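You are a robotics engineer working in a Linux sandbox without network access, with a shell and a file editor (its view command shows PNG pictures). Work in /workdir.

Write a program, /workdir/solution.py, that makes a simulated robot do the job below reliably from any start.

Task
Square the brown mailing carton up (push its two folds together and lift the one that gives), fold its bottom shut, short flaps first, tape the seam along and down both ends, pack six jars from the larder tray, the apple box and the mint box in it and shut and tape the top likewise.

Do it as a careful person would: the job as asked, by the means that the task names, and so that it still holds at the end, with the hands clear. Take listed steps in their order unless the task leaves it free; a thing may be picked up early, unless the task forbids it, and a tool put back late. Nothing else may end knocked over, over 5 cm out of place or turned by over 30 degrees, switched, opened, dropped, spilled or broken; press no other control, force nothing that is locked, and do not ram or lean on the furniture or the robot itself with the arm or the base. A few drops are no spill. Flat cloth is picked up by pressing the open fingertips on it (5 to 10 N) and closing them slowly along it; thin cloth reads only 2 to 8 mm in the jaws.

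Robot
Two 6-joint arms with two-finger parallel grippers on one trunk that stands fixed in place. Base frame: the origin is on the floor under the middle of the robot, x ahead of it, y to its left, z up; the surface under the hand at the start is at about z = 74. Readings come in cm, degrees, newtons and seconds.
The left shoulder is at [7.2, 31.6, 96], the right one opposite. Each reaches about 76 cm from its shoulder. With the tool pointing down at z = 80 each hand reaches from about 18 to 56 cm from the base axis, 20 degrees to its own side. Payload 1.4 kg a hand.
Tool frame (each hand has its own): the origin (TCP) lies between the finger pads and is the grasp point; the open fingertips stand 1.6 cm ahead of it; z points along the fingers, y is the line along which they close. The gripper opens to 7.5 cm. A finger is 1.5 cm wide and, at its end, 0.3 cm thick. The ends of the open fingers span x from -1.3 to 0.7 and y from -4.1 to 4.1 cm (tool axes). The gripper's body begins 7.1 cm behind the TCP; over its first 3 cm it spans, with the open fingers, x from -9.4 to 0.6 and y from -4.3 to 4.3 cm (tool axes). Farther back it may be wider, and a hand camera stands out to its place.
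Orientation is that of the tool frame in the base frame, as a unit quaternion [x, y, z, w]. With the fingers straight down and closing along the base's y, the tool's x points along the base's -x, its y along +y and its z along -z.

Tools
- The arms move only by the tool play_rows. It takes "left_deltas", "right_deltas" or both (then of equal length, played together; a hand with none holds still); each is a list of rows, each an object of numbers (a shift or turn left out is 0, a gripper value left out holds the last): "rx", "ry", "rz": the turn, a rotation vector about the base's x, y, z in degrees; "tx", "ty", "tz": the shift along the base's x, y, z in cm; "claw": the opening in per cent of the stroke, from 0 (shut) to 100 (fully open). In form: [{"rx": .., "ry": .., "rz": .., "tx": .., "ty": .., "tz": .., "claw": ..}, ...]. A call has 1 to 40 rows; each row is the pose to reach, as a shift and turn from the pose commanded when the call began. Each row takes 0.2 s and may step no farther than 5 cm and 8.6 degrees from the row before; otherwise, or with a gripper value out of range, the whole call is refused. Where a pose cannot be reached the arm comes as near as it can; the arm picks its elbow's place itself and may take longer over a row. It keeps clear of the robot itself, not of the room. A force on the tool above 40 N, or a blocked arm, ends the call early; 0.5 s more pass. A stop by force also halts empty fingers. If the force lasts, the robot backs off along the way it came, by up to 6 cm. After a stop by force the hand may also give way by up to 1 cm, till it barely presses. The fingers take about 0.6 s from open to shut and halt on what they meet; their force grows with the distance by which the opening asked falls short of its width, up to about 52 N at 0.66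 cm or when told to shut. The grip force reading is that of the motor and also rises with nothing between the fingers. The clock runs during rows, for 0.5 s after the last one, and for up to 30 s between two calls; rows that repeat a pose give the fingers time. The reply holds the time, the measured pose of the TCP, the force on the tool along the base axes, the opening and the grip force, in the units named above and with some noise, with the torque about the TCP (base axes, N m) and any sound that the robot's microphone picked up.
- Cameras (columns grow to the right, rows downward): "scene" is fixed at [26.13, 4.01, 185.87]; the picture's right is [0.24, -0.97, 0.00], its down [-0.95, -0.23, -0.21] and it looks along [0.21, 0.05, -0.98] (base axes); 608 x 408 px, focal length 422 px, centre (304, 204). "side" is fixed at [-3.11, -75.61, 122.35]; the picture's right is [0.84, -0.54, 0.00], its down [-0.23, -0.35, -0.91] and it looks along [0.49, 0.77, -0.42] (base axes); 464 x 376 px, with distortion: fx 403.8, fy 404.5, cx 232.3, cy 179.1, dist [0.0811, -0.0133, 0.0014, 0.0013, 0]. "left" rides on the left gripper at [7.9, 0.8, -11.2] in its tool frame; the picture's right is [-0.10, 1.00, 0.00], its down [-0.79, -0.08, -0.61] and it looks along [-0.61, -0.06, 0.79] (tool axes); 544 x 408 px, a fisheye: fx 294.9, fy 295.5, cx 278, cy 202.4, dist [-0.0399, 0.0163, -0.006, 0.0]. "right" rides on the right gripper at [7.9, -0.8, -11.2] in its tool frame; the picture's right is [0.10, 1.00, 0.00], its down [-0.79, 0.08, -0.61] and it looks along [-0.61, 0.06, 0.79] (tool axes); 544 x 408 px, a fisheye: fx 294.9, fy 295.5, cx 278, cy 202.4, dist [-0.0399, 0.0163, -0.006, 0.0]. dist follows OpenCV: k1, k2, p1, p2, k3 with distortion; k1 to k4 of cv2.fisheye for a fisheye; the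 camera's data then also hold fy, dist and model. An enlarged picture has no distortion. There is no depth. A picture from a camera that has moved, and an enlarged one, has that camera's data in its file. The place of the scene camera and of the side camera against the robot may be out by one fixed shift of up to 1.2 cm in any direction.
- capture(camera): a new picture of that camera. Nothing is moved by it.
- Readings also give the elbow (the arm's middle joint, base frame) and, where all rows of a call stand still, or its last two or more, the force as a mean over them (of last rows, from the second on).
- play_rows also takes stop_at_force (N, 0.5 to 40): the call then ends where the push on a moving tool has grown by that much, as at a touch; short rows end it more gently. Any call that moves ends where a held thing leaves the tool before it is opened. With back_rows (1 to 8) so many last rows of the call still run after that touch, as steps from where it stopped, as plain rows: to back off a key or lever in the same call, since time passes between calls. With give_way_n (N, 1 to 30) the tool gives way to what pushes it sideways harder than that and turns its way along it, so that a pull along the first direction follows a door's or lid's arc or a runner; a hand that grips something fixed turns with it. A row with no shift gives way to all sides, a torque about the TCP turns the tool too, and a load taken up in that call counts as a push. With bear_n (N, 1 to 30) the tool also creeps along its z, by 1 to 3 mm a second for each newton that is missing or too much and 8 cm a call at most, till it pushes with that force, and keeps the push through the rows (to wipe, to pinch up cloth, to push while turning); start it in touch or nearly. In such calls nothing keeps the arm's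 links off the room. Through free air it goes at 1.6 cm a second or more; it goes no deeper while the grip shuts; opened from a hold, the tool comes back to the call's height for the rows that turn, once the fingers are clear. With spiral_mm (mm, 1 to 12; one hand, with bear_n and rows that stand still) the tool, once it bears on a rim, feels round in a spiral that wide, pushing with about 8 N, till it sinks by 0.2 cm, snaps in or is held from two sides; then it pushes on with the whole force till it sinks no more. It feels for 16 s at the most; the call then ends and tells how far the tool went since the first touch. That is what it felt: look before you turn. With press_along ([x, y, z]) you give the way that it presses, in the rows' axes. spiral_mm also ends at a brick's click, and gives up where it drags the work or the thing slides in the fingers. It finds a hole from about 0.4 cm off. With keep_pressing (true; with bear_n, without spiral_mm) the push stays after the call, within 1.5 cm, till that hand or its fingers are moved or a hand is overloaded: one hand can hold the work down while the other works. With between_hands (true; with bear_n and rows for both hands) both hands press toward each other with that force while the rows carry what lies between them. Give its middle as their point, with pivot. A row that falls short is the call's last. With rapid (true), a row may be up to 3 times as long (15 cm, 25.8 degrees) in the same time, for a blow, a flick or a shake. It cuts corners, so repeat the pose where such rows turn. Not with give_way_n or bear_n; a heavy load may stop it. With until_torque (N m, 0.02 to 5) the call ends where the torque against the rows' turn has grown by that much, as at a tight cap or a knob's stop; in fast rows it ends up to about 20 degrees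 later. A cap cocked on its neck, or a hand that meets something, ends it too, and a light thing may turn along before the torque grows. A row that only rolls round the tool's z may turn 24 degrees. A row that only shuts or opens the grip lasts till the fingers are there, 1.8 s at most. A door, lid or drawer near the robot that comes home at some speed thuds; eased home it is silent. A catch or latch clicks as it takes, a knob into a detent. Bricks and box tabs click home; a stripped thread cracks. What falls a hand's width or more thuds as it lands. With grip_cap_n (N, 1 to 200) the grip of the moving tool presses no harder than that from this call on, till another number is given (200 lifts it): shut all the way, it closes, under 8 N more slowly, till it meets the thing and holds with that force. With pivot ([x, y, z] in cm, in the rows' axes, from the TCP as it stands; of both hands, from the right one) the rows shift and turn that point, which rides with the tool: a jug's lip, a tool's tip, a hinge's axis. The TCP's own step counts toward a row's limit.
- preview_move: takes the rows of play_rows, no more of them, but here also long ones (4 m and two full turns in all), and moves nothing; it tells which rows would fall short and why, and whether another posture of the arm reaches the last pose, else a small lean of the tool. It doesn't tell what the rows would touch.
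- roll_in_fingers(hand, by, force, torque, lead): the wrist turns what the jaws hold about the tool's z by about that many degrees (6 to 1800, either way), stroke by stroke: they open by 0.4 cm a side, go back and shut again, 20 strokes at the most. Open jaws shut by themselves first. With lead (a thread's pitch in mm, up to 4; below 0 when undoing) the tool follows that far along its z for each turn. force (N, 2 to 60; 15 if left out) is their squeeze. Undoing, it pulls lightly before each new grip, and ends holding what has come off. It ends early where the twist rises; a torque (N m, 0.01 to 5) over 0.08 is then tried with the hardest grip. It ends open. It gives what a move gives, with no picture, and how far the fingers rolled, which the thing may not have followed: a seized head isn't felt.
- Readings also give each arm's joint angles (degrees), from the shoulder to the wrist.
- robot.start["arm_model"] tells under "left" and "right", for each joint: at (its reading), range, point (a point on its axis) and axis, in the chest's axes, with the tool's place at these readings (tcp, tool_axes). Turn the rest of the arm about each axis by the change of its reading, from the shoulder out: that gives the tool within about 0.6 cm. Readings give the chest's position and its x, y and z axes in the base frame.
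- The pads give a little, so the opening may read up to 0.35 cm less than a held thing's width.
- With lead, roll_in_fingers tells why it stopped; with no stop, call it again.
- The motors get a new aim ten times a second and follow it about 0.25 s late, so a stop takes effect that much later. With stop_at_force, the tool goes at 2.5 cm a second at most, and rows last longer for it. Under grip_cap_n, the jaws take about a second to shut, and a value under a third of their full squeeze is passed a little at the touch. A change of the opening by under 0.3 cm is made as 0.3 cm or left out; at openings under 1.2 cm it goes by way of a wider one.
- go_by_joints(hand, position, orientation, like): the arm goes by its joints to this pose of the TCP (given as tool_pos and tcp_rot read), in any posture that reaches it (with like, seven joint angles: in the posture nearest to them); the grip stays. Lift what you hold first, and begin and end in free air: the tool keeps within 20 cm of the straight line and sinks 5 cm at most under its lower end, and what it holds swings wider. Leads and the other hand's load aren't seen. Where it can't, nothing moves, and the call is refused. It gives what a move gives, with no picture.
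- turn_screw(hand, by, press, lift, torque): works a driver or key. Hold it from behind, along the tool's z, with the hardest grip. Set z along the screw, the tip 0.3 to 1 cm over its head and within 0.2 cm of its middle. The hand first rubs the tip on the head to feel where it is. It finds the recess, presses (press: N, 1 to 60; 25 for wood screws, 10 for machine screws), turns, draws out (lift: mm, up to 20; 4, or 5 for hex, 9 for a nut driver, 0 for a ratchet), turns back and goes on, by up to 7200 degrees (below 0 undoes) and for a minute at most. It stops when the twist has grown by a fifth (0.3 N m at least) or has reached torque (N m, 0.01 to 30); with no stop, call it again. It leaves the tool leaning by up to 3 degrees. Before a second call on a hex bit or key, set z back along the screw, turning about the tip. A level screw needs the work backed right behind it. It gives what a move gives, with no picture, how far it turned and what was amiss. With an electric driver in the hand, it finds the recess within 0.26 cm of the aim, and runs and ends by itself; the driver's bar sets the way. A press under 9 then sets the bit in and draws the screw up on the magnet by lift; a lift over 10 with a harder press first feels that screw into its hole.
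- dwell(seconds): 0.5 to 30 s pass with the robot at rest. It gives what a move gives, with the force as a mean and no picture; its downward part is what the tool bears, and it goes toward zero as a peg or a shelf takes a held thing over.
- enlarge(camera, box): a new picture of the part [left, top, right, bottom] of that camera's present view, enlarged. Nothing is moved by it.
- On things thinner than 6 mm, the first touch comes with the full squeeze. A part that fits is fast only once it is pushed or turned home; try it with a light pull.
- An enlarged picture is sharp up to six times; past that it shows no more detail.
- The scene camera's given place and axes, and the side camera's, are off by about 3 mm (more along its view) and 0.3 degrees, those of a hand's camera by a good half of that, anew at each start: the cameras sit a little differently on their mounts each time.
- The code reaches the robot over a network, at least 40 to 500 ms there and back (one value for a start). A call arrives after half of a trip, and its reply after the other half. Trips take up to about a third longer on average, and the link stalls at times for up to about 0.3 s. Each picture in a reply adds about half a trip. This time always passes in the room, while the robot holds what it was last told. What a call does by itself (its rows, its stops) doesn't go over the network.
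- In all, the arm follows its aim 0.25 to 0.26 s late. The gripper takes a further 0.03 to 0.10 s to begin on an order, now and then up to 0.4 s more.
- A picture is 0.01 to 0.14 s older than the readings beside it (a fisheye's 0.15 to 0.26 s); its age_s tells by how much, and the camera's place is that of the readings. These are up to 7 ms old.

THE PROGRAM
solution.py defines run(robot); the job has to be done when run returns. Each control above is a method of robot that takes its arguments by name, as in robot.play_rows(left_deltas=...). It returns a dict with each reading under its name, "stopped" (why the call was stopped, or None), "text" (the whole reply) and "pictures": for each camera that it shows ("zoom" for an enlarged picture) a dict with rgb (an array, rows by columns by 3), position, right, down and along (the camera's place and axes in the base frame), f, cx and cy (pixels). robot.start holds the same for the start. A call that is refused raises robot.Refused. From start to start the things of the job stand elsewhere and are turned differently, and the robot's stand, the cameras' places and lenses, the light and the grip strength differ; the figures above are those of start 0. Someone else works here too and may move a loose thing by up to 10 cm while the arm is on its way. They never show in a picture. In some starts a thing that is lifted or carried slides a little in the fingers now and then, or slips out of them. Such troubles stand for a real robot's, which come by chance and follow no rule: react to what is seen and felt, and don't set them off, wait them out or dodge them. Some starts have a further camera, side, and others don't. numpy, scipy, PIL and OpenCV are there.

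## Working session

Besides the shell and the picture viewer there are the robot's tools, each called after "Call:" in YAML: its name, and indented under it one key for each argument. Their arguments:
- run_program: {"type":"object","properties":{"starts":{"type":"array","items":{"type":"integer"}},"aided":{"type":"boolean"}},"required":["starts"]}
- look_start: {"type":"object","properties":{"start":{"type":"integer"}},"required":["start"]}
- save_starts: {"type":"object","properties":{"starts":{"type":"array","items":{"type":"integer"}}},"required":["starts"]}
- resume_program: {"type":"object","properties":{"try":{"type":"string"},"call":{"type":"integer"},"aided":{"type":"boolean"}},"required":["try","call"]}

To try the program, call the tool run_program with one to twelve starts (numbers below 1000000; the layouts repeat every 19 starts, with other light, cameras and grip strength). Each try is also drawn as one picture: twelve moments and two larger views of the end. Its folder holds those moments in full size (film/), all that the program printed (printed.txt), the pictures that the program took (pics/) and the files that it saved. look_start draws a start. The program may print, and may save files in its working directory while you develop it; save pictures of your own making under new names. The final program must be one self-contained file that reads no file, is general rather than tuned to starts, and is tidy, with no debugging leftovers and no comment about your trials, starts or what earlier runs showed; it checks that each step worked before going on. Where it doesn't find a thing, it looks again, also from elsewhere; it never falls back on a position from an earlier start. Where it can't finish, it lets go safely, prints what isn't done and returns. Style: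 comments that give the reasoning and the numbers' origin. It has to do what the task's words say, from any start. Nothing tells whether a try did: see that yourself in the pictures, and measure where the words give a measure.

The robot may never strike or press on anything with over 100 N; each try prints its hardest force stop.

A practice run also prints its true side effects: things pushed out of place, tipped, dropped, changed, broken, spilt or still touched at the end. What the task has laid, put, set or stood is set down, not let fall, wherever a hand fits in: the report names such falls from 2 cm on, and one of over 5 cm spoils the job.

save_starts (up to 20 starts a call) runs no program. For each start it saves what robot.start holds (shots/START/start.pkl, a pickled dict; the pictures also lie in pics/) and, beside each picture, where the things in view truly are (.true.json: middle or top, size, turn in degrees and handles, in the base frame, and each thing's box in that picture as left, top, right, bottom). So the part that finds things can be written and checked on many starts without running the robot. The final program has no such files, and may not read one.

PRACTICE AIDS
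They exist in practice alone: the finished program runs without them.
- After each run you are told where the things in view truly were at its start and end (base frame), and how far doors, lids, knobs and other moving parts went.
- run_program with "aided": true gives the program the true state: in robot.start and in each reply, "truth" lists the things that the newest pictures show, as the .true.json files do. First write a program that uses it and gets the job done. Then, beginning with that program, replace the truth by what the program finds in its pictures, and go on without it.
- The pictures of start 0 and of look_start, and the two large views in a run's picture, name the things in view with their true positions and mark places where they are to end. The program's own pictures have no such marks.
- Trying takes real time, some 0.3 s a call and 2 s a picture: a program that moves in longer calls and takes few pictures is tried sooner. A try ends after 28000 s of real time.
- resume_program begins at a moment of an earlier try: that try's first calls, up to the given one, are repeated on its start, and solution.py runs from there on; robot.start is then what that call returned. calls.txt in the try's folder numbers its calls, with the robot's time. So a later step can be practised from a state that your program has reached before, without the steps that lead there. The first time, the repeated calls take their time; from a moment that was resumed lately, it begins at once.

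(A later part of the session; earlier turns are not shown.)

```bash
cd /workdir && wc -l src/*.py exp/flaps.py exp/e30_.py && cat src/a_base.py src/b_robot.py
```

```text
  244 src/a_base.py
  193 src/b_robot.py
  116 src/c_see.py
  112 src/d_calib.py
  147 src/dev.py
   26 src/e_job.py
   39 exp/flaps.py
   29 exp/e30_.py
  906 total
import math

import cv2
import numpy as np
from scipy import ndimage, optimize
from scipy.spatial.transform import Rotation

TABLE = 74.0
EX, EY, EZ = np.eye(3)
SIDES = ("left", "right")

# The carton, outside: long and short walls, their height, and the flaps (half a short wall).
LONG, WIDE, DEEP, FLAP, CARD = 22.0, 15.0, 9.6, 7.5, 0.35
FLAT_LONG, FLAT_WIDE = LONG + WIDE + 0.1, DEEP + 2 * FLAP + 0.2

TIP = np.array([-0.3, 0, 1.6]) # middle of the shut fingertips in the tool's frame


class Failed(Exception):
    """A step did not work and cannot be mended."""


# ------------------------------------------------------------------ geometry

def vec(*a):
    return np.array(a, float)


def unit(v):
    v = np.asarray(v, float)
    return v / np.linalg.norm(v)


def rot(axis, deg):
    return Rotation.from_rotvec(unit(axis) * math.radians(deg)).as_matrix()


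def rotvec(R):
    """Rotation vector in degrees."""
    return np.degrees(Rotation.from_matrix(R).as_rotvec())


def from_rotvec(v):
    return Rotation.from_rotvec(np.radians(v)).as_matrix()


def heading(v):
    return math.degrees(math.atan2(v[1], v[0]))


def level(deg):
    return vec(math.cos(math.radians(deg)), math.sin(math.radians(deg)), 0)


def wrap(a, period=360.0):
    return (a + period / 2) % period - period / 2


class Pose:
    """A rigid frame: origin p and axes R (columns)."""

    def __init__(self, p=(0, 0, 0), R=None):
        self.p = np.array(p, float)
        self.R = np.eye(3) if R is None else np.array(R, float)

    def __matmul__(self, other):
        return Pose(self.p + self.R @ other.p, self.R @ other.R)

    def __call__(self, *pts):
        pts = np.array(pts[0] if len(pts) == 1 else pts, float)
        return pts @ self.R.T + self.p

    def inv(self):
        return Pose(-self.R.T @ self.p, self.R.T)

    def shifted(self, v):
        return Pose(self.p + v, self.R)

    def turned(self, axis, deg, about=None):
        about = self.p if about is None else about
        Q = rot(axis, deg)
        return Pose(about + Q @ (self.p - about), Q @ self.R)

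    def toward(self, other, t):
        return Pose(self.p + t * (other.p - self.p), from_rotvec(t * rotvec(other.R @ self.R.T)) @ self.R)

    def gap(self, other):
        """Distance (cm) and angle (degrees) to another pose."""
        return np.linalg.norm(other.p - self.p), np.linalg.norm(rotvec(other.R @ self.R.T))


def tool_axes(z, x):
    """Tool axes with the fingers along z and the camera side as near to x as can be."""
    z = unit(z)
    x = unit(np.asarray(x, float) - z * np.dot(x, z))
    return np.column_stack([x, np.cross(z, x), z])


def down(yaw=0.0, lean=0.0, toward=None):
    """Fingers down, the camera behind them as seen along the heading yaw; lean tips them toward that or another heading."""
    return rot(level(90 + (yaw if toward is None else toward)), -lean) @ rot(EZ, yaw) @ np.diag([-1.0, 1.0, -1.0])


# ---------------------------------------------------------------- kinematics
# Link lengths as robot.start["arm_model"] gives them with the arm turned to its zero posture.
SHOULDER_Z, SHOULDER_OUT, UPPER = 96.0, 2.0, 26.4
FORE, FORE_BEND = math.hypot(24.5, 6.0), math.degrees(math.atan2(6.0, 24.5))
WRIST, WRIST_TO_TCP = 7.4, vec(4.4, 0, 16.63)
LIMITS = np.array([[-148, 173], [-88, 118], [2, 175], [-88, 88], [2, 178], [-118, 118]], float)


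def hand_sign(side):
    return 1.0 if side == "left" else -1.0


def arm_frames(side, q):
    """Shoulder, elbow, wrist-pitch and wrist-centre points and the tool's pose at the joint angles q."""
    s = hand_sign(side)
    R = rot(EZ, -s * q[0])
    shoulder = vec(6, 30 * s, SHOULDER_Z) + R @ vec(SHOULDER_OUT, 0, 0)
    R = R @ rot(EY, q[1])
    elbow = shoulder + R @ vec(0, 0, UPPER)
    R = R @ rot(EY, q[2] - 90)
    pitch = elbow + R @ vec(24.5, 0, 6.0)
    R = R @ rot(EY, q[3])
    centre = pitch + R @ vec(WRIST, 0, 0)
    R = R @ rot(EZ, s * (q[4] - 90)) @ rot(EX, -s * q[5]) @ rot(EY, 90)
    return shoulder, elbow, pitch, centre, Pose(centre + R @ WRIST_TO_TCP, R)


def solve_arm(side, pose):
    """Joint angles for a tool pose and their least room (degrees) to a limit; the room is negative out of reach."""
    s = hand_sign(side)
    w = pose.p - pose.R @ WRIST_TO_TCP - vec(6, 30 * s, SHOULDER_Z)
    yaw = heading(w)
    R = rot(EZ, -yaw) @ pose.R
    z = R[:, 2]
    tilt = math.degrees(math.atan2(-z[2], z[0]))
    if tilt < -120:
        tilt += 360
    swing = math.degrees(math.asin(np.clip(z[1], -1, 1)))
    x = (rot(EY, tilt) @ rot(EZ, swing)).T @ R[:, 0]
    roll = math.degrees(math.atan2(x[1], -x[2]))
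    r = math.hypot(w[0], w[1]) - SHOULDER_OUT - WRIST * math.cos(math.radians(tilt))
    h = w[2] + WRIST * math.sin(math.radians(tilt))
    d = math.hypot(r, h)
    short = max(d - (UPPER + FORE), 0.0)
    d = min(max(d, 2.0), UPPER + FORE - 1e-6)
    inner = math.degrees(math.acos((UPPER ** 2 + FORE ** 2 - d * d) / (2 * UPPER * FORE)))
    lift = math.degrees(math.atan2(r, h) - math.acos((UPPER ** 2 + d * d - FORE ** 2) / (2 * UPPER * d)))
    bend = 180 - inner + FORE_BEND
    q = vec(-s * yaw, lift, bend, tilt - lift - bend + 90, 90 + s * swing, -s * roll)
    # A nearly straight elbow is a limit too: 12 degrees from straight is counted as none to spare.
    room = min(np.min(q - LIMITS[:, 0]), np.min(LIMITS[:, 1] - q), 168 - inner - 10 * short)
    return q, room


# -------------------------------------------------------------------- shapes

def chain(a, b, radius):
    """Balls (rows of x, y, z, radius) along a line."""
    n = 2 + int(np.linalg.norm(np.subtract(b, a)) / max(radius, 1.0))
    return np.column_stack([np.linspace(a, b, n), np.full(n, radius)])


def hand_shape(gap):
    """The gripper as balls in the tool's frame, as measured in side views; gap is its opening."""
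    parts = [chain((-4.4, 0, -10), (-4.4, 0, -15), 2.9), chain((-4.4, 0, -17), (-4.4, 0, -17), 4.2),
             chain((-1.6, 0, -12.3), (7, 0, -12.3), 1.2), chain((8.5, 0, -12), (8.5, 0, -12), 2.6)]
    for s in (-1, 1):
        for z, back, thick in ((1.5, -0.5, 0.2), (0.7, -1.3, 0.35), (-0.3, -2.2, 0.5), (-1.5, -3.4, 0.8),
                               (-2.8, -4.9, 1.25), (-4.0, -6.4, 1.7)):
            y, r = s * (gap + thick) / 2, thick / 2
            parts.append(chain((0.6 - r, y, z), (back + r, y, z), r))
        parts.append(chain((-8.3, s * (gap / 2 + 1.2), -5.9), (-0.6, s * (gap / 2 + 1.2), -5.9), 1.2))
        parts += [chain((-8.5, s * y, -8.0), (-0.3, s * y, -8.0), 0.9) for y in (1.1, 3.4)]
    return np.vstack(parts)


def placed(pose, balls):
    return np.column_stack([pose(balls[:, :3]), balls[:, 3]])


class Block:
    """A box-shaped obstacle."""

    def __init__(self, pose, size):
        self.pose, self.half = pose, np.array(size, float) / 2

    def distance(self, balls):
        d = np.abs(self.pose.inv()(balls[:, :3])) - self.half
        return np.min(np.linalg.norm(np.maximum(d, 0), axis=1) + np.minimum(d.max(1), 0) - balls[:, 3])


# ------------------------------------------------------------------- cameras

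class View:
    """One picture with the data of its camera."""

    def __init__(self, pic):
        self.rgb = np.asarray(pic["rgb"])
        self.pose = Pose(pic["position"], Rotation.from_matrix(
            np.column_stack([pic["right"], pic["down"], pic["along"]])).as_matrix())
        self.f = vec(pic["f"], pic.get("fy", pic["f"]))
        self.c = vec(pic["cx"], pic["cy"])
        self.model = pic.get("model")
        self.dist = np.array(pic.get("dist", np.zeros(5)), float)

    def _bend(self, n):
        r2 = np.sum(n * n, -1, keepdims=True)
        k = self.dist
        if self.model == "fisheye":
            r = np.sqrt(r2) + 1e-9
            t = np.arctan(r)
            return n / r * t * (1 + t * t * (k[0] + t * t * (k[1] + t * t * (k[2] + t * t * k[3]))))
        if self.model:
            x, y = n[..., :1], n[..., 1:]
            skew = np.concatenate([2 * k[2] * x * y + k[3] * (r2 + 2 * x * x),
                                   k[2] * (r2 + 2 * y * y) + 2 * k[3] * x * y], -1)
            return n * (1 + r2 * (k[0] + r2 * (k[1] + r2 * k[4]))) + skew
        return n

    def pixel(self, pts):
        """Pixel (column, row; whole numbers at pixel middles) of base-frame points."""
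        c = (np.asarray(pts, float) - self.pose.p) @ self.pose.R
        return self._bend(c[..., :2] / np.maximum(c[..., 2:], 1e-3)) * self.f + self.c - 0.5

    def ray(self, px):
        want = (np.asarray(px, float) + 0.5 - self.c) / self.f
        n = want
        if self.model == "fisheye":
            k, d = self.dist, np.linalg.norm(want, axis=-1, keepdims=True) + 1e-9
            t = d
            for _ in range(8):
                t = d / (1 + t * t * (k[0] + t * t * (k[1] + t * t * (k[2] + t * t * k[3]))))
            n = want / d * np.tan(np.minimum(t, 1.55))
        elif self.model:
            for _ in range(8):
                n = n + want - self._bend(n)
        return np.concatenate([n, np.ones_like(n[..., :1])], -1) @ self.pose.R.T

    def at_height(self, px, z):
        d = self.ray(px)
        return self.pose.p + d * ((z - self.pose.p[2]) / d[..., 2])[..., None]


# -------------------------------------------------------------------- motion

class ArmModel:
    """Where a tool truly is at given joint readings.

    Its 14 numbers: six joint offsets, the shift and the tilt of the arm's foot, and the shift of the camera on its mount.
    """
    USUAL = np.r_[0, 0.4, np.zeros(8), -0.9, np.zeros(3)]
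    SPREAD = np.r_[0.4, 0.4, 0.5, 2.5, 2.0, 2.5, 1.5, 1.5, 0.4, 0.3, 0.3, 0.18, 0.18, 0.18]
    SOFT = vec(0.19, 0.19, 0.22, 5.4, 5.6, 6.0)         # degrees that a motor lags its aim for each N m
    GIVE = vec(0.04, 0.025, 0.07, 0.34, 0.51, 0.5)      # degrees that a joint yields behind its motor for each N m
    WEIGHTS = (11.8, 9.8, 6.9, 8.8)                     # N: upper arm, forearm, wrist, hand

    def __init__(self, side, numbers=None):
        self.side = side
        self.numbers = self.USUAL.copy() if numbers is None else numbers
        foot, tilt = vec(6, 30 * hand_sign(side), 92), from_rotvec([*self.numbers[9:11], 0])
        self.foot = Pose(foot - tilt @ foot + self.numbers[6:9], tilt)
        self.mount = Pose(self.numbers[11:14])

    def torques(self, q, forces=()):
        """Joint torques (N m) of the arm's own weight, and of outside forces given as (point on the tool, force)."""
        shoulder, elbow, pitch, centre, tool = arm_frames(self.side, q)
        s = hand_sign(self.side)
        across = level(90 - s * q[0])
        origins = np.array([vec(6, 30 * s, 0), shoulder, elbow, pitch, centre, centre])
        axes = np.array([-s * EZ, across, across, across, s * np.cross(unit(centre - pitch), across), -s * tool.R[:, 2]])

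        def of(point, force):
            return np.sum(np.cross(point - origins, force) * axes, 1) / 100

        middles = [(shoulder + elbow) / 2, (elbow + pitch) / 2, (pitch + centre) / 2, centre + 7 * tool.R[:, 2]]
        own = sum(of(p, -w * EZ) * (np.arange(6) <= k + 1) for k, (p, w) in enumerate(zip(middles, self.WEIGHTS)))
        return own, sum((of(tool(p), f) for p, f in forces), np.zeros(6))

    def true_pose(self, q, read, lag=0.0):
        """The motors' lag behind their aim tells the outside torques, and so how far the joints yield to them."""
        bent = q + self.numbers[:6] + self.GIVE * (self.torques(q)[0] - lag / self.SOFT)
        return self.foot @ arm_frames(self.side, bent)[-1] @ arm_frames(self.side, q)[-1].inv() @ read

    def joints_for(self, pose, forces=()):
        """The motors' aim that brings the tool to a true pose against outside forces."""
        q = solve_arm(self.side, self.foot.inv() @ pose)[0]
        own, outside = self.torques(q, forces)
        return q - self.numbers[:6] - self.GIVE * (own + outside) - self.SOFT * outside


class Arm:
    """One arm: aim and at are true poses, told and read are the same in the motors' terms.

    It bears a load (point on the tool, weight) and pushes with a force at its contact point.
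    """

    def __init__(self, side, reply):
        self.side, self.model, self.told = side, ArmModel(side), None
        self.load, self.contact, self.push = (np.zeros(3), 0.0), TIP, np.zeros(3)
        self.take(reply)
        self.aim, self.claw = self.at, 100.0

    def take(self, reply):
        s = self.side
        self.q = np.delete(np.array(reply[s + "_joint angles"], float), 2)
        self.read = Pose(reply[s + "_tool_pos"], Rotation.from_quat(reply[s + "_tcp_rot"]).as_matrix())
        self.told = self.told or self.read
        self.lag = solve_arm(s, self.told)[0] - solve_arm(s, self.read)[0]
        self.at = self.model.true_pose(self.q, self.read, self.lag)
        self.force = np.array(reply[s + "_ft_force"], float)
        self.gap = float(reply[s + "_finger_gap"])
        self.grip = float(reply[s + "_finger_force"])

    def refit(self, model):
        """Takes up a new model; the arm stays where it is."""
        self.model = model
        self.aim = self.at = model.true_pose(self.q, self.read, self.lag)

    def joints_for(self, pose, push):
        return self.model.joints_for(pose, [(self.load[0], -self.load[1] * EZ), (self.contact, -push)])

    def command(self, pose, push):
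        return arm_frames(self.side, np.clip(self.joints_for(pose, push), LIMITS[:, 0] + 0.5, LIMITS[:, 1] - 0.5))[-1]

    def room(self, pose, push=np.zeros(3)):
        """Degrees to the nearest joint limit at this true pose."""
        q = self.joints_for(pose, push)
        return min(solve_arm(self.side, self.model.foot.inv() @ pose)[1], np.min(q - LIMITS[:, 0]), np.min(LIMITS[:, 1] - q))


class Rig:
    """The robot, driven by true poses in the scene camera's frame."""

    def __init__(self, robot):
        self.robot = robot
        self.arms = {s: Arm(s, robot.start) for s in SIDES}
        self.left, self.right = self.arms["left"], self.arms["right"]
        self.scene_drop = 0.0
        self.scene = View(robot.start["pictures"]["scene"])

    def call(self, name, **args):
        reply = getattr(self.robot, name)(**args)
        if "left_tool_pos" in reply:
            for arm in self.arms.values():
                arm.told = None if reply["stopped"] else arm.told
                arm.take(reply)
        return reply

    def play(self, tracks, **options):
        """Plays equally long lists of (pose, claw, push), one a hand; tells why it stopped early, if it did."""
        sides = list(tracks)
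        last = [self.arms[s].told for s in sides]
        rows = []
        for entries in zip(*tracks.values()):
            told = [self.arms[s].command(pose, push) for s, (pose, _, push) in zip(sides, entries)]
            # Pushes and loads lengthen the motors' steps: split those that pass a row's limits.
            n = math.ceil(max(max(d / 4.9, a / 8.5, 0.01) for d, a in (p.gap(t) for p, t in zip(last, told))))
            rows += [([p.toward(t, (k + 1) / n) for p, t in zip(last, told)], entries) for k in range(n)]
            last = told
        for i in range(0, len(rows), 40):
            part, args = rows[i:i + 40], dict(options)
            for k, side in enumerate(sides):
                arm = self.arms[side]
                deltas = [np.r_[t[k].p - arm.told.p, rotvec(t[k].R @ arm.told.R.T), e[k][1]] for t, e in part]
                args[side + "_deltas"] = [dict(zip(("tx", "ty", "tz", "rx", "ry", "rz", "claw"), map(float, d))) for d in deltas]
                arm.told, (arm.aim, arm.claw, arm.push) = part[-1][0][k], part[-1][1][k]
            stopped = self.call("play_rows", **args)["stopped"]
            if stopped:
                for arm in self.arms.values():
                    arm.aim, arm.push = arm.at, np.zeros(3)
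                return stopped
        return None

    def move(self, left=None, right=None, claw=None, push=None, step=3.0, turn=7.0, rows=1, hold=0, **options):
        """Straight moves through a pose or a list of poses; two hands pass their n-th poses together.

        claw and push are one value or one for each side; a push grows over the first leg.
        """
        goals = {s: g if isinstance(g, list) else [g] for s, g in zip(SIDES, (left, right)) if g is not None}
        legs = max(len(g) for g in goals.values())
        claws, pushes = ({s: v.get(s) if isinstance(v, dict) else v for s in goals} for v in (claw, push))
        tracks = {s: [] for s in goals}
        last = {s: self.arms[s].aim for s in goals}
        for k in range(legs):
            nxt = {s: g[min(k, len(g) - 1)] for s, g in goals.items()}
            gaps = [last[s].gap(nxt[s]) for s in goals]
            n = max(rows, math.ceil(max(max(d / step, a / turn) for d, a in gaps)))
            for s in goals:
                arm = self.arms[s]
                c = arm.claw if claws[s] is None else claws[s]
                f = arm.push if pushes[s] is None else pushes[s] * np.ones(3)
                tracks[s] += [(last[s].toward(nxt[s], t), c, f + (arm.push - f) * (1 - t) * (k == 0))
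                              for t in np.arange(1, n + 1) / n]
            last = nxt
        for track in tracks.values():
            track += track[-1:] * hold
        return self.play(tracks, **options)

    def feel(self, poses, way=-EZ, most=1.5):
        """Feels for a surface that the hands should meet at these poses; tells how much sooner each one met it."""
        found = {}
        for depth in np.arange(0.2, most, 0.3):
            self.move(**{s: p.shifted(depth * way) for s, p in poses.items() if s not in found}, step=0.5)
            for side, pose in poses.items():
                arm = self.arms[side]
                if side not in found and -arm.force @ way > 6:    # friction alone reads up to 4 N
                    found[side] = (pose(arm.contact) - arm.at(arm.contact)) @ way
            if len(found) == len(poses):
                break
        return found

    def _placed(self, camera, picture):
        view = View(picture)
        if camera in SIDES:
            arm = self.arms[camera]
            view.pose = arm.at @ arm.model.mount @ arm.read.inv() @ view.pose
        elif camera == "scene":
            view.pose = view.pose.shifted(-self.scene_drop * EZ)
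        return view

    def look(self, camera="scene"):
        return self._placed(camera, self.call("capture", camera=camera)["pictures"][camera])

    def zoom(self, camera, box):
        reply = self.call("enlarge", camera=camera, box=[int(round(b)) for b in box])
        return self._placed(camera, reply["pictures"]["zoom"])

    def close_up(self, point, half):
        """An enlarged scene picture that shows at least half cm round the point."""
        size = vec(*self.scene.rgb.shape[1::-1])
        reach = half * self.scene.f[0] / ((point - self.scene.pose.p) @ self.scene.pose.R[:, 2])
        reach = size * min(reach / size[1], 0.5)
        middle = np.clip(self.scene.pixel(point), reach, size - reach)
        return self.zoom("scene", [*(middle - reach), *(middle + reach)])
```

```bash
cd /workdir && cat src/dev.py exp/flaps.py exp/e30_.py exp/e26.py
```

```text
# ---- dev helpers
FLUSH=1
import pickle, os, time, sys, io
np.set_printoptions(precision=2, suppress=True, linewidth=200)
NCALL = [0]; LAST = {}
_call = Rig.call
def _counted(self, name, **a):
    r = _call(self, name, **a)
    NCALL[0] += 1
    if r.get('stopped'): print('  [%d] %s STOPPED: %s' % (NCALL[0], name, r['stopped'][:90]))
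    if name == 'play_rows':
        for l in r['text'].split('\n'):
            if l.split(':')[0].split('_')[0] not in ('left','right','time','chest position','chest axes') and l.strip() and 'joints allow' not in l and not l.startswith('stop'): print('  [%d] |' % NCALL[0], l[:300])
    if 'truth' in r:
        Rig.truth = r['truth']
        for x in Rig.truth: LAST[x['name']] = x
    if 'time' in r: Rig.time = r['time']
    with open('states.pkl', 'ab') as f: pickle.dump((NCALL[0], _plain(self.arms), Rig.truth), f)
    return r
Rig.call = _counted
Rig.truth = []; Rig.time = 0
_play = Rig.play
def _checked(self, tracks, **o):
    for s, tr in tracks.items():
        rooms = [self.arms[s].room(p, f) for p, c, f in tr]
        if min(rooms) < 0.5:
            k = int(np.argmin(rooms)); print('  [%d] LIMIT %s room %.1f at row %d/%d' % (NCALL[0] + 1, s, rooms[k], k, len(tr)), tr[k][0].p, self.arms[s].joints_for(tr[k][0], tr[k][2]).round(0))
    return _play(self, tracks, **o)
Rig.play = _checked
def show(rig, tag, sides=SIDES):
    for s in sides:
        a = rig.arms[s]
        print('[%d] %s %s aim' % (NCALL[0], tag, s[0]), a.aim.p.round(1), 'err', a.at.p - a.aim.p, rotvec(a.at.R @ a.aim.R.T).round(1), 'F', a.force.round(0), 'gap', a.gap, 'q', a.q.round(0).astype(int))
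def truth(name, t=None):
    return [x for x in (t or Rig.truth) if x['name'] == name]
def tshow(tag=''):
    o = []
    for x in Rig.truth:
        n = x['name'].replace('brown mailing carton', 'C')
        if 'now' in x: o.append('%s=%.0f' % (n[2:].replace(' flap','').replace(' bottom','B').replace(' top','T').replace(' wall','W'), x['now']))
        elif n in ('C', 'red tape gun'): o.append('%s %s yaw %.0f tilt %s' % (n, x['centre'], x['yaw'], x.get('tilt')))
    print('[%d] T %s:' % (NCALL[0], tag), '; '.join(sorted(o)))
def save(name, v):
    cv2.imwrite(name + '.png', cv2.cvtColor(v.rgb if isinstance(v, View) else v, cv2.COLOR_RGB2BGR))
NSNAP = [0]
def snap(rig, p, half=22, cams=('scene', 'side'), tag=''):
    for cam in cams:
        if cam in SIDES: z = rig.look(cam)
        elif cam == 'scene': z = rig.close_up(np.array(p, float), half)
        else:
            v = getattr(rig, 'sideview', None)
            if v is None: continue
            c = v.pixel(p); h = half * v.f[0] / np.linalg.norm(v.pose.p - p)
            H, W = v.rgb.shape[:2]
            hw, hh = min(h * W / H, W / 2), min(h, H / 2)
            c = np.clip(c, [hw, hh], [W - hw, H - hh])
            z = rig.zoom(cam, [c[0] - hw, c[1] - hh, c[0] + hw, c[1] + hh])
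        save('s%02d_%s_%s' % (NSNAP[0], tag, cam), z); NSNAP[0] += 1
    tshow(tag)
def _plain(o):
    if isinstance(o, (Pose, View, Arm, ArmModel, Rig, Job)) or type(o).__module__ == Pose.__module__ and hasattr(o, '__dict__') and not isinstance(o, type):
        return ('__obj__', type(o).__name__, {k: _plain(v) for k, v in o.__dict__.items() if k not in ('robot', 'left', 'right') or not isinstance(o, Rig)})
    if isinstance(o, dict): return {k: _plain(v) for k, v in o.items()}
    if isinstance(o, list): return [_plain(v) for v in o]
    if isinstance(o, tuple): return tuple(_plain(v) for v in o)
    return o
def _live(o):
    if isinstance(o, tuple) and len(o) == 3 and isinstance(o[0], str) and o[0] == '__obj__':
        c = globals()[o[1]]; x = c.__new__(c); x.__dict__.update({k: _live(v) for k, v in o[2].items()}); return x
    if isinstance(o, dict): return {k: _live(v) for k, v in o.items()}
    if isinstance(o, list): return [_live(v) for v in o]
    if isinstance(o, tuple): return tuple(_live(v) for v in o)
    return o
def checkpoint(job, name):
    job.rig.call('dwell', seconds=0.5)
    job.truth_ = Rig.truth
    pickle.dump((NCALL[0], _plain(job)), open('ck_%s.pkl' % name, 'wb'))
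    print('CHECKPOINT', name, 'call', NCALL[0], 'time', Rig.time)
def begin(robot, run=None, name=None, at=None):
    if run is None:
        job = Job(robot)
        if 'side' in robot.start['pictures']: job.rig.sideview = View(robot.start['pictures']['side'])
        return job
    NCALL[0], o = pickle.load(open('/workdir/runs/%s/ck_%s.pkl' % (run, name), 'rb'))
    job = _live(o); rig = job.rig
    rig.robot = robot; rig.left, rig.right = rig.arms['left'], rig.arms['right']
    for a in rig.arms.values():
        if not hasattr(a,'push'): a.load, a.contact, a.push, a.lag = (np.zeros(3), 0.0), TIP, np.zeros(3), np.zeros(6)
    Rig.truth = getattr(job, 'truth_', None) or robot.start.get('truth', [])
    if at:
        with open('/workdir/runs/%s/states.pkl' % at[0], 'rb') as f:
            while NCALL[0] != at[1] or f.tell() == 0: NCALL[0], arms, Rig.truth = pickle.load(f)
        rig.arms = _live(arms); rig.left, rig.right = rig.arms['left'], rig.arms['right']
    return job
def jacobian(side, q):
    T0 = arm_frames(side, q)[-1]; J = np.zeros((6, 6))
    for k in range(6):
        d = np.zeros(6); d[k] = 0.01; T = arm_frames(side, q + d)[-1]
        J[:, k] = np.r_[(T.p - T0.p) / 100, np.radians(rotvec(T.R @ T0.R.T))] / math.radians(0.01)
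    return J

def tframe():
    t = truth('brown mailing carton inside')[0]
    return place(t['top'][0], t['top'][1], t['yaw'] + 90) @ Pose((4.2, -7.5, 0))
def theta():
    w = [x['now'] if 'back' not in x['name'] else 180 - x['now'] for x in Rig.truth if 'wall' in x['name']]
    return round(w[0], 1) if w else None
def tbox():
    """true frame of the carton: origin at the middle of the front wall's inner face; x to the top flaps, y to the left fold"""
    t = truth('brown mailing carton')[0]
    return place(t['centre'][0], t['centre'][1], t['yaw'] + 90)
def tgun():
    t = LAST.get('red tape gun') or dict(centre=[53.1,-31.4,76.9], yaw=15.0)
    return place(t['centre'][0], t['centre'][1], t['yaw'], t['centre'][2]) @ Pose((-2.33, -1.62, 0))
def wrench(arm):
    """outside force and torque (about TCP, base axes) from the motors' lag"""
    return np.linalg.solve(jacobian(arm.side, arm.q).T, -arm.lag / ArmModel.SOFT)
def tall(*words):
    for x in Rig.truth:
        if any(w in x['name'] for w in words): print('   ', {k: v for k, v in x.items() if k != 'box'})
def tstand():
    """true frame of the standing carton: on the table, x = long axis toward near-left"""
    t = truth('brown mailing carton inside')
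    if t: return place(*t[0]['top'][:2], 135 + wrap(t[0]['yaw'] - 135, 180))
    t = truth('brown mailing carton')[0]; h = 135 + wrap(t['yaw'] - 135, 180)
    return place(*t['centre'][:2], h) @ Pose((0, -7.68 if t['centre'][2] > 83 else 7.68, 0))
def flaps(which='bottom'):
    return ' '.join('%s=%.0f' % (x['name'].split()[3][0].upper(), x['now']) for x in sorted(Rig.truth, key=lambda x: x['name']) if which + ' flap' in x['name'])
def arm_balls(side, pose, gap):
    sh, el, pi, ce, _ = arm_frames(side, solve_arm(side, pose)[0])
    return np.vstack([placed(pose, hand_shape(gap)), chain(sh, el, 3.6), chain(el, pi, 3.4), chain(pi, ce, 3.6)])
def apart(a, b):
    return np.min(np.linalg.norm(a[:, None, :3] - b[None, :, :3], axis=-1) - a[:, None, 3] - b[None, :, 3])
def flap_block(S, out, half, z, a):
    side = np.cross(EZ, out); F = Pose(half * out + z * EZ, np.column_stack([out, side, EZ])).turned(side, -a)
    return Block(S @ F @ Pose((0.17, 0, 3.75)), (0.35, 14.4 if half > 10 else 22, 7.5))
_play2 = Rig.play
def _apart(self, tracks, **o):
    n = len(next(iter(tracks.values()))); worst = (99, 0)
    for k in range(n):
        e = {s: tracks[s][k][:2] if s in tracks else (a.aim, a.claw) for s, a in self.arms.items()}
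        worst = min(worst, (apart(*[arm_balls(s, p, c * .075) for s, (p, c) in e.items()]), k))
    if worst[0] < 0.3: print('  [%d] LIMIT arms apart %.1f at row %d/%d' % (NCALL[0] + 1, *worst, n))
    return _play2(self, tracks, **o)
if os.environ.get('DRY'): Rig.play = _apart
def on(out,half,z,a,r=6.0,gap=0.0,u=0):
    a=math.radians(a); n=out*math.cos(a)+EZ*math.sin(a); d=-out*math.sin(a)+EZ*math.cos(a)
    return half*out+z*EZ+r*d+(0.175+gap)*n+u
def rep(rig,tag,which='bottom'):
    L,R=rig.left,rig.right
    print(NCALL[0],tag,flaps(which),'th',theta(),'F',L.force.round(0),R.force.round(0),'gap',L.gap,[(t['centre'],t['yaw']) for t in truth('brown mailing carton')])
def ang(n,which='bottom'): return 99 if os.environ.get('DRY') else ([x['now'] for x in Rig.truth if n+' '+which in x['name']] or [99])[0]
def close_flaps(rig,S,h,first=0):
    L,R=rig.left,rig.right; END=vec(.3,0,1.6)
    def play(**tr):
        if rig.play({s:t+t[-1:] for s,t in tr.items()}): rig.play({s:t[-1:]*2 for s,t in tr.items()})
    def hand(rho): return rot(EX,-rho)@down(180,45)
    def lg(b,r=1.1,x=6.9,gap=-.175): return S@tip_at(on(-EY,7.68,h,b,r=r,gap=gap,u=x*EX),hand(b),END)
    def nrm(out,a): return S.R@(out*math.cos(math.radians(a))+EZ*math.sin(math.radians(a)))
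    def ra(a,gap=0): return S@tip_at(on(-EY,7.68,h,a,r=5.8,gap=gap,u=-4*EX),down(-90,np.interp(a,[62,90],[24,17])),END)
    def lb(a,gap=0): return S@tip_at(on(EY,7.68,h,a,r=6.3,gap=gap,u=4*EX),rot(EX,-np.interp(a,[0,90],[32,12]))@down(180,32),END)
    if first<=3:
        rig.move(right=[S@tip_at(vec(-6,2.2,h+2),down(-86,28)),S@tip_at(vec(-6,2.2,h+7),down(-88,32))],push=0,step=2.5)
        rig.move(left=[lg(57),lg(68)],step=1,turn=4); rep(rig,'68')
        rig.move(right=[S@tip_at(vec(-4,-2.5,h+6),down(-90,28)),ra(62,1)],step=2)
        rig.move(right=ra(62,-.1),step=.5); rig.move(right=ra(62,-.1),push=-4.5*nrm(-EY,75),rows=2); rep(rig,'taken'); snap(rig,S(0,0,17),half=16)
        o=lg(62,gap=.1)
        play(left=[(L.aim.toward(o,t),2.0/.075,np.zeros(3)) for t in (.3,.6,1,1,1)]); rep(rig,'open')
        rig.move(left=o.shifted(-4*o.R[:,2]+S.R@vec(6,0,0)),step=2); rep(rig,'left out')
        rig.move(right=[ra(75),ra(90)],push=-5*EZ,step=.8); rig.move(right=ra(90),push=-18*EZ,rows=3); rep(rig,'A')
    if ang('back')<70: return False
    if first<=4:
        rig.move(left=[lb(0,1.5).shifted(11*S.R[:,0]),lb(0,1.2)],claw=0)
        A=np.arange(-4,91,5); F=[nrm(EY,a)*np.clip((a+4)/15,0,1)*4 for a in A]
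        play(left=[(lb(a),0,-f) for a,f in zip(A,F)],right=[(R.aim,R.claw,-18*EZ+.6*f*(1,1,0)) for f in F]); rep(rig,'B')
        rig.move(left=lb(90),push=-8*EZ,rows=3); snap(rig,S(0,0,17),half=16)
    if ang('front')<70: return False
    rig.call('dwell',seconds=4)
    rig.move(left=[lb(a) for a in (90,70,50)]+[lb(35,1.5)],push=0,step=1.2)
    rig.move(left=L.aim.shifted(S.R@vec(12,0,3))); rep(rig,'left off')
    rig.move(right=[ra(a) for a in (90,70,50)]+[S@tip_at(vec(-4,-3,h+7),down(-90,36))],push=0,step=1.2); rep(rig,'released')
    R.contact=TIP
    rig.move(right=[R.aim.shifted(vec(-2,-16,0)),Pose((44,-38,95),down(10,20))],step=4)
    return True
def run(robot):
    job=begin(robot,'020_start2','e'); S=tstand().shifted(job.off); h=17.2; job=begin(robot,'020_start2','e',at=('031_start2',102)); rig=job.rig; L,R=rig.left,rig.right
    ok=close_flaps(rig,S,h); snap(rig,S(0,0,17),half=16)
    if not ok: return
    G=tgun().shifted(job.off)
    A=Pose((-3.4,0,-0.7),down(0,25)); B=Pose((-1.6,0,-0.7),down(180))
    rig.move(right=[(G@A).shifted(7*EZ),G@A],claw=60,step=2.5); rig.move(right=G@A,claw=0,hold=3)
    R.load=(A.inv()(4,1.5,0),3.7); H=place(35,-46,60,76.9)
    rig.move(right=[(G@A).shifted(6*EZ),(H@A).shifted(6*EZ),(H@A).shifted(.8*EZ)],step=2.5)
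    R.load=(np.zeros(3),0)
    rig.move(right=H@A,step=.5); rig.move(right=H@A,claw=60,hold=2)
    mid=Pose(H.p+vec(0,0,12),down(-25))
    rig.move(right=[(H@A).shifted(8*EZ),mid,(H@B).shifted(8*EZ),H@B],step=2.5,turn=8); rig.move(right=H@B,claw=0,hold=3)
    R.load=(B.inv()(4,1.5,0),3.7)
    rig.move(right=(H@B).shifted(14*EZ),step=2.5)
    C=S.shifted(17.38*EZ)
    def gun(u,z,psi):
        gx=-EZ*math.cos(math.radians(psi))-EX*math.sin(math.radians(psi)); gy=-EX*math.cos(math.radians(psi))+EZ*math.sin(math.radians(psi))
        return C@Pose((u,0,z),np.column_stack([gx,gy,np.cross(gx,gy)]))@Pose((-16.45,3.4,0))@B
    rig.move(right=[Pose((42,-40,102),(H@B).toward(gun(-17,0,-15),.3).R),gun(-19,-2,-15)]); rep(rig,'gun'); tall('gun','tape')
    snap(rig,S(-8,0,20),half=22,cams=('scene','side','right'))
    checkpoint(job,'g')
    S=tstand().shifted(job.off)
    def hold(up=0,g=7): return S@tip_at(vec(6,0,17.38+up),down(180,35),vec(.3,0,1.6))
    rig.move(left=[hold(8).shifted(3*S.R[:,0]),hold(5)],claw=100)
    rig.play(dict(left=[(hold(5.2*math.cos(math.radians(a))),2*(7.68-5.2*math.sin(math.radians(a)))/.075 if a>50 else 100,-EZ*np.interp(a,[45,90],[0,10])) for a in range(35,91,4)]))
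    rig.move(left=hold(0),push=-20*EZ,rows=4); rep(rig,'held')
    snap(rig,S(0,0,17),half=22)
    checkpoint(job,'h')
def on(out,half,z,a,r=6.0,gap=0.0,u=0):
    a=math.radians(a); n=out*math.cos(a)+EZ*math.sin(a); d=-out*math.sin(a)+EZ*math.cos(a)
    return half*out+z*EZ+r*d+(0.3+gap)*n+u
def run(robot):
    job=begin(robot,'020_start2','e'); S=tstand().shifted(job.off); h=17.2
    job=begin(robot,'020_start2','e',at=('029_start2',96)); rig=job.rig; L,R=rig.left,rig.right
    def ls(a,roll=25,g=7.5,gap=0): return S@tip_at(on(EX,11.18,h-.4,a,r=4.7,gap=gap,u=-5*EY),rot(EX,-roll)@down(180,45),vec(-.3,-g/2-.15,1.6))
    def lg(a,g=0,r=1.5): return S@tip_at(on(-EY,7.68,h,a,r=r,gap=-.3,u=6.5*EX),rot(EX,-a)@down(180,45),vec(-.3,max(g/2-.18,0),1.6))
    def ra(a,gap=0): return S@tip_at(on(-EY,7.68,h,a,r=4.8,gap=gap,u=-6*EX),down(-85,22))
    def lb(a,gap=0): return S@tip_at(on(EY,7.68,h,a,r=5.6,gap=gap,u=6.5*EX),rot(EX,-np.interp(a,[0,90],[25,8]))@down(180,40))
    def rep(tag): print(NCALL[0],tag,flaps(),'th',theta(),'F',L.force.round(0),R.force.round(0),'gap',L.gap,'err',S.R.T@(L.at(TIP)-L.aim(TIP)),'push',(S.R.T@L.push).round(1),[(t['centre'],t['yaw']) for t in truth('brown mailing carton')])
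    def back(): return 99 if os.environ.get('DRY') else [x['now'] for x in Rig.truth if 'back bottom' in x['name']][0]
    def play(tr):
        if rig.play(dict(left=tr+tr[-1:])): rig.play(dict(left=tr[-1:]*2))
    rig.move(left=ls(50,gap=1.5).shifted(S.R@vec(9,0,0)),claw=100,hold=2)
    rig.move(left=[ls(50,gap=1.5),ls(55)],step=1.5); rig.move(left=ls(101),push=-4.5*EZ,step=.6); rep('left on')
    rig.settle('left'); rep('settled'); p0=L.push
    tr=[(ls(101,25+23*t,7.5-4.6*t),(7.5-4.6*t)/.075,t) for t in np.linspace(0,1,11)[1:]]
    play([(p,c,p0-p.R[:,1]*2.5*t) for p,c,t in tr]); rep('pinch'); p0,a0=L.push,L.aim
    play([(a0.toward(lg(48),t),2.9*(1-t)/.075,p0*(1-t)) for t in np.linspace(0,1,7)[1:]]); rep('grip'); snap(rig,S(0,0,17),half=16)
    if back()<30: return
    rig.move(right=[R.aim.shifted(6.5*EZ),ra(62,3)],step=2)
    rig.move(left=[lg(55),lg(63)],step=1,turn=4); rep('63')
    rig.move(right=ra(60),push=-2*EZ,step=1); rep('taken'); snap(rig,S(0,0,17),half=16)
    rig.move(left=L.aim,claw=10,hold=2); rig.move(left=L.aim.shifted(S.R@vec(8,0,0)-2*L.aim.R[:,2]),step=2); rep('left out')
    rig.move(right=[ra(75),ra(90)],push=-5*EZ,step=1); rig.move(right=ra(90),push=-13*EZ,rows=2); rep('A')
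    if back()<70: return
    rig.move(left=[lb(0,1.5).shifted(9*S.R[:,0]),lb(0,1.2)],claw=0)
    rig.move(left=[lb(a) for a in range(0,91,15)],push=-2*EZ,step=1); rig.move(left=lb(90),push=-8*EZ,rows=2); rep('B'); snap(rig,S(0,0,17),half=16)
    rig.call('dwell',seconds=3)
    rig.move(left=[lb(a) for a in (90,70,50)]+[lb(40,2)],push=0,step=1.2)
    rig.move(right=[ra(a) for a in (90,70,55)]+[S@tip_at(vec(-6,-3,h+6.5),down(-85,30))],push=0,step=1.2); rep('released')
    rig.move(left=L.aim.shifted(S.R@vec(12,0,3)),right=[R.aim.shifted(vec(-4,-14,0)),Pose((44,-38,95),down(10,20))],step=4)
    snap(rig,S(0,0,17),half=16)
    G=tgun().shifted(job.off)
    A=Pose((-3.4,0,-0.7),down(0,25)); B=Pose((-1.6,0,-0.7),down(180))
    rig.move(right=[(G@A).shifted(7*EZ),G@A],claw=60,step=2.5); rig.move(right=G@A,claw=0,hold=3)
    R.load=(A.inv()(4,1.5,0),3.7); H=place(35,-46,60,76.9)
    rig.move(right=[(G@A).shifted(6*EZ),(H@A).shifted(6*EZ),(H@A).shifted(.8*EZ)],step=2.5)
    R.load=(np.zeros(3),0)
    rig.move(right=H@A,step=.5); rig.move(right=H@A,claw=60,hold=2)
    mid=Pose(H.p+vec(0,0,12),down(-25))
    rig.move(right=[(H@A).shifted(8*EZ),mid,(H@B).shifted(8*EZ),H@B],step=2.5,turn=8); rig.move(right=H@B,claw=0,hold=3)
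    R.load=(B.inv()(4,1.5,0),3.7)
    rig.move(right=(H@B).shifted(14*EZ),step=2.5)
    C=S.shifted(17.38*EZ)
    def gun(u,z,psi):
        gx=-EZ*math.cos(math.radians(psi))-EX*math.sin(math.radians(psi)); gy=-EX*math.cos(math.radians(psi))+EZ*math.sin(math.radians(psi))
        return C@Pose((u,0,z),np.column_stack([gx,gy,np.cross(gx,gy)]))@Pose((-16.45,3.4,0))@B
    rig.move(right=[Pose((42,-40,102),(H@B).toward(gun(-17,0,-15),.3).R),gun(-19,-2,-15)]); rep('gun'); tall('gun')
    checkpoint(job,'g')
    def hold(up=0): return S@tip_at(vec(6.5,0,17.38+up),down(180,42))
    rig.move(left=[hold(8).shifted(3*S.R[:,0]),hold(6)],claw=100); rig.move(left=hold(1.5),step=.8)
    rig.move(left=hold(0),claw=60,push=-16*EZ,step=.4,rows=4); rep('held')
    snap(rig,S(0,0,17),half=22)
    checkpoint(job,'h')
```

View /workdir/start0/pics/000_scene.png

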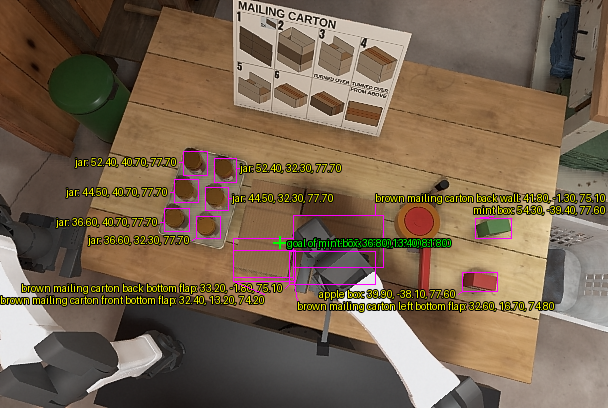

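```bash
cd /workdir
sed -n 1,40p exp/e30.py; cat src/e_job.py; cat dry.py; cat st.py
```

```text
def on(out,half,z,a,r=6.0,gap=0.0,u=0):
    a=math.radians(a); n=out*math.cos(a)+EZ*math.sin(a); d=-out*math.sin(a)+EZ*math.cos(a)
    return half*out+z*EZ+r*d+(0.175+gap)*n+u
def rep(rig,tag,which='bottom'):
    L,R=rig.left,rig.right
    print(NCALL[0],tag,flaps(which),'th',theta(),'F',L.force.round(0),R.force.round(0),'gap',L.gap,[(t['centre'],t['yaw']) for t in truth('brown mailing carton')])
def ang(n,which='bottom'): return 99 if os.environ.get('DRY') else ([x['now'] for x in Rig.truth if n+' '+which in x['name']] or [99])[0]
def close_flaps(rig,S,h,first=0):
    L,R=rig.left,rig.right; END=vec(.3,0,1.6)
    def play(s,tr):
        if rig.play({s:tr+tr[-1:]}): rig.play({s:tr[-1:]*2})
    def lc(a,gap=0): return S@tip_at(on(EX,11.18,h-.4,a,r=5.4,gap=gap,u=1.5*EY),down(180,np.interp(a,[0,90],[46,32])),END)
    def rs(a,gap=0): return S@tip_at(on(-EX,11.18,h-.4,a,r=5.2,gap=gap,u=1.5*EY),down(np.interp(a,[30,100],[-55,-88]),np.interp(a,[0,60,100],[44,31,28]),np.interp(a,[0,30,100],[-50,-55,-86])),END)
    def hand(rho): return rot(EX,-rho)@down(180,48)
    def near(a,gap=0): return on(EX,11.18,h-.4,a,r=4.4,gap=gap,u=-2.3*EY)
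    def ls(P,rho=6,g=7.5): return S@tip_at(P,hand(rho),vec(.3,-g/2-.25,1.6))
    if first<=0:
        rig.move(left=[lc(0,4).shifted(2*EZ),lc(0,1.5)],right=[rs(0,3).shifted(vec(-6,-9,3)),rs(0,1.5)],claw=0)
        A=np.linspace(0,103,8); rig.move(left=[lc(a) for a in A],right=[rs(a) for a in A],push=-1.5*EZ,step=.8); rep(rig,'shorts')
        rig.move(left=[lc(80),lc(55),lc(45,1),lc(45,1).shifted(S.R@vec(9,0,1))],push=0,step=1.5); rep(rig,'left off')
    if first<=1:
        rig.move(left=ls(near(50,1.5)).shifted(S.R@vec(8,0,0)),claw=100,hold=2)
        rig.move(left=[ls(near(50,1.5)),ls(near(55))],step=1.5); rig.move(left=[ls(near(75)),ls(near(97))],push=-3.5*EZ,step=.6); rep(rig,'left on')
    P=near(97)
    e=on(-EY,7.68,h,44,r=0); r=(P-e)@unit(on(-EY,7.68,h,44,r=1)-e); x=P[0]
    if first<=2:
        tr=[]
        for b in np.arange(-8,61,4):
            if b<=44: rho=np.interp(b,[-8,0,44],[6,16,44]); e=on(-EY,7.68,h,max(b,0),r=7.6)
            else: e=on(-EY,7.68,h,b,r=r); rho=math.degrees(math.atan2(e[2]-P[2],P[1]-e[1]))
            g=7.5 if b<0 else min(7.5,(e-P)@hand(rho)[:,1]-.25)
            tr.append((ls(P,rho,g),g/.075,-EZ*np.interp(b,[0,60],[3.5,7.5])))
        play('left',tr); rep(rig,'pinch')
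    def la(b,rho,g): return S@tip_at(on(-EY,7.68,h,b,r=r,u=x*EX),hand(rho),vec(.3,g/2,1.6))
    def way(keys,n=4):
        k=np.array(keys,float); out=[]
        for t in np.arange(1,n*(len(k)-1)+1)/n:
            b,rho,g,f=[np.interp(t,np.arange(len(k)),c) for c in k.T]; out.append((la(b,rho,g),g/.075,-f*EZ))
        return out
    if first<=3:


# ----------------------------------------------------------------- the job


def tip_at(point, R, tip=TIP):
    return Pose(point - R @ tip, R)


PARK = {s: Pose((14, 56 * hand_sign(s), 98), down(60 * hand_sign(s))) for s in SIDES}


class Job:
    def __init__(self, robot):
        self.rig = Rig(robot)

    def survey(self):
        rig = self.rig
        rig.move(**PARK, step=4.5, turn=8.2)
        bench = map_bench(rig)
        flat, _ = find_flat_carton(bench)
        inside = np.abs(flat.inv()(bench.points))
        bare = bench.seen & ((inside[..., 0] > FLAT_WIDE / 2 + 3) | (inside[..., 1] > FLAT_LONG / 2 + 3))
        print(calibrate(rig, bench, bare), rig.scene_drop, [a.model.numbers for a in rig.arms.values()])
        self.flat, _ = find_flat_carton(bench)
        self.bench = bench
"""dry run of solution.py on a kinematic mock (resume experiments only): crashes and LIMIT warnings."""
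import runpy, pickle, os, sys, json, numpy as np, re, glob
from scipy.spatial.transform import Rotation
os.environ['DRY']='1'; os.makedirs('/tmp/dry', exist_ok=True)
G = runpy.run_path('/workdir/solution.py'); G = G['run'].__globals__
S = pickle.load(open('/workdir/shots/2/start.pkl', 'rb'))
T = json.load(open('/workdir/shots/2/pics/000_scene.true.json'))['things']
GUN = dict(name='red tape gun', centre=[53.1,-31.4,76.9], yaw=15.0, tilt=0)
class Mock:
    class Refused(Exception): pass
    start = dict(S, truth=T)
    def __init__(s): s.t = 0; s.told = None
    def reply(s):
        r = dict(stopped=None, text='', time=s.t, truth=(G['Rig'].truth or T) + ([] if G['truth']('red tape gun') else [GUN]), pictures={})
        for k, a in s.rig.arms.items():
            p = s.told[k]; q = G['solve_arm'](k, p)[0]
            r.update({k+'_joint angles': np.insert(q, 2, 0), k+'_tool_pos': p.p, k+'_tcp_rot': Rotation.from_matrix(p.R).as_quat(), k+'_ft_force': [0,0,7], k+'_moment': [0,0,0], k+'_finger_gap': s.claw[k]*.075, k+'_finger_force': 0})
        return r
    def play_rows(s, **a):
        for k in ('left', 'right'):
            rows = a.get(k+'_deltas')
            if not rows: continue
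            p0 = last = s.told[k]; assert len(rows) <= 40
            for r in rows:
                p = G['Pose'](p0.p + [r['tx'], r['ty'], r['tz']], G['from_rotvec']([r['rx'], r['ry'], r['rz']]) @ p0.R)
                d, an = last.gap(p); assert d <= 5 and an <= 8.6, (d, an); last = p
            s.told[k] = last; s.claw[k] = r['claw']; n = len(rows)
        s.t += 0.2*n + 0.7
        return s.reply()
    def dwell(s, seconds): s.t += seconds; return s.reply()
    def capture(s, camera): return dict(pictures={camera: S['pictures'][camera]}, stopped=None)
    def enlarge(s, camera, box): return dict(pictures={'zoom': S['pictures'][camera]}, stopped=None)
m = Mock(); b = G['begin']
def begin(*a, **k):
    j = b(*a, **k); m.rig = j.rig; m.told = {k: x.told for k, x in j.rig.arms.items()}; m.claw = {k: x.claw for k, x in j.rig.arms.items()}
    return j
G['begin'] = begin
os.chdir('/tmp/dry')
import io, contextlib
buf = io.StringIO()
try:
    with contextlib.redirect_stdout(buf): G['run'](m)
finally:
    L = [l for l in buf.getvalue().split('\n') if 'LIMIT' in l or len(sys.argv) > 1]
    print('\n'.join(L[:25 if len(sys.argv) == 1 else 200])); print('dry time %.0f' % m.t)
import sys
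exec(open('off.py').read())
run=sys.argv[1]; lo,hi=int(sys.argv[2]),int(sys.argv[3])
off=_live(pickle.load(open('runs/020_start2/ck_e.pkl','rb'))[1]).off
f=open(f'runs/{run}/states.pkl','rb'); S0=None
while True:
    try: n,arms,Rig.truth=pickle.load(f)
    except EOFError: break
    if not lo<=n<=hi: continue
    arms=_live(arms); S=tstand().shifted(off); S0=S0 or S
    print(n,flaps(),'carton',(S0.inv()@S).p[:2],'%.0f'%heading((S0.inv()@S).R[:,0]))
    for s,a in arms.items():
        w=wrench(a)
        tips=[S.inv()(a.at(.3,k*a.gap/2,1.6)).round(1) for k in ((-1,1) if a.gap>.5 else (0,))]
        print('   ',s[0],'tips',*tips,'err',(S0.R.T@(a.at(TIP)-a.aim(TIP))).round(1),'rot',(S0.R.T@rotvec(a.at.R@a.aim.R.T)).round(1),'F',(S0.R.T@w[:3]).round(1),'push',(S0.R.T@a.push).round(1))
```

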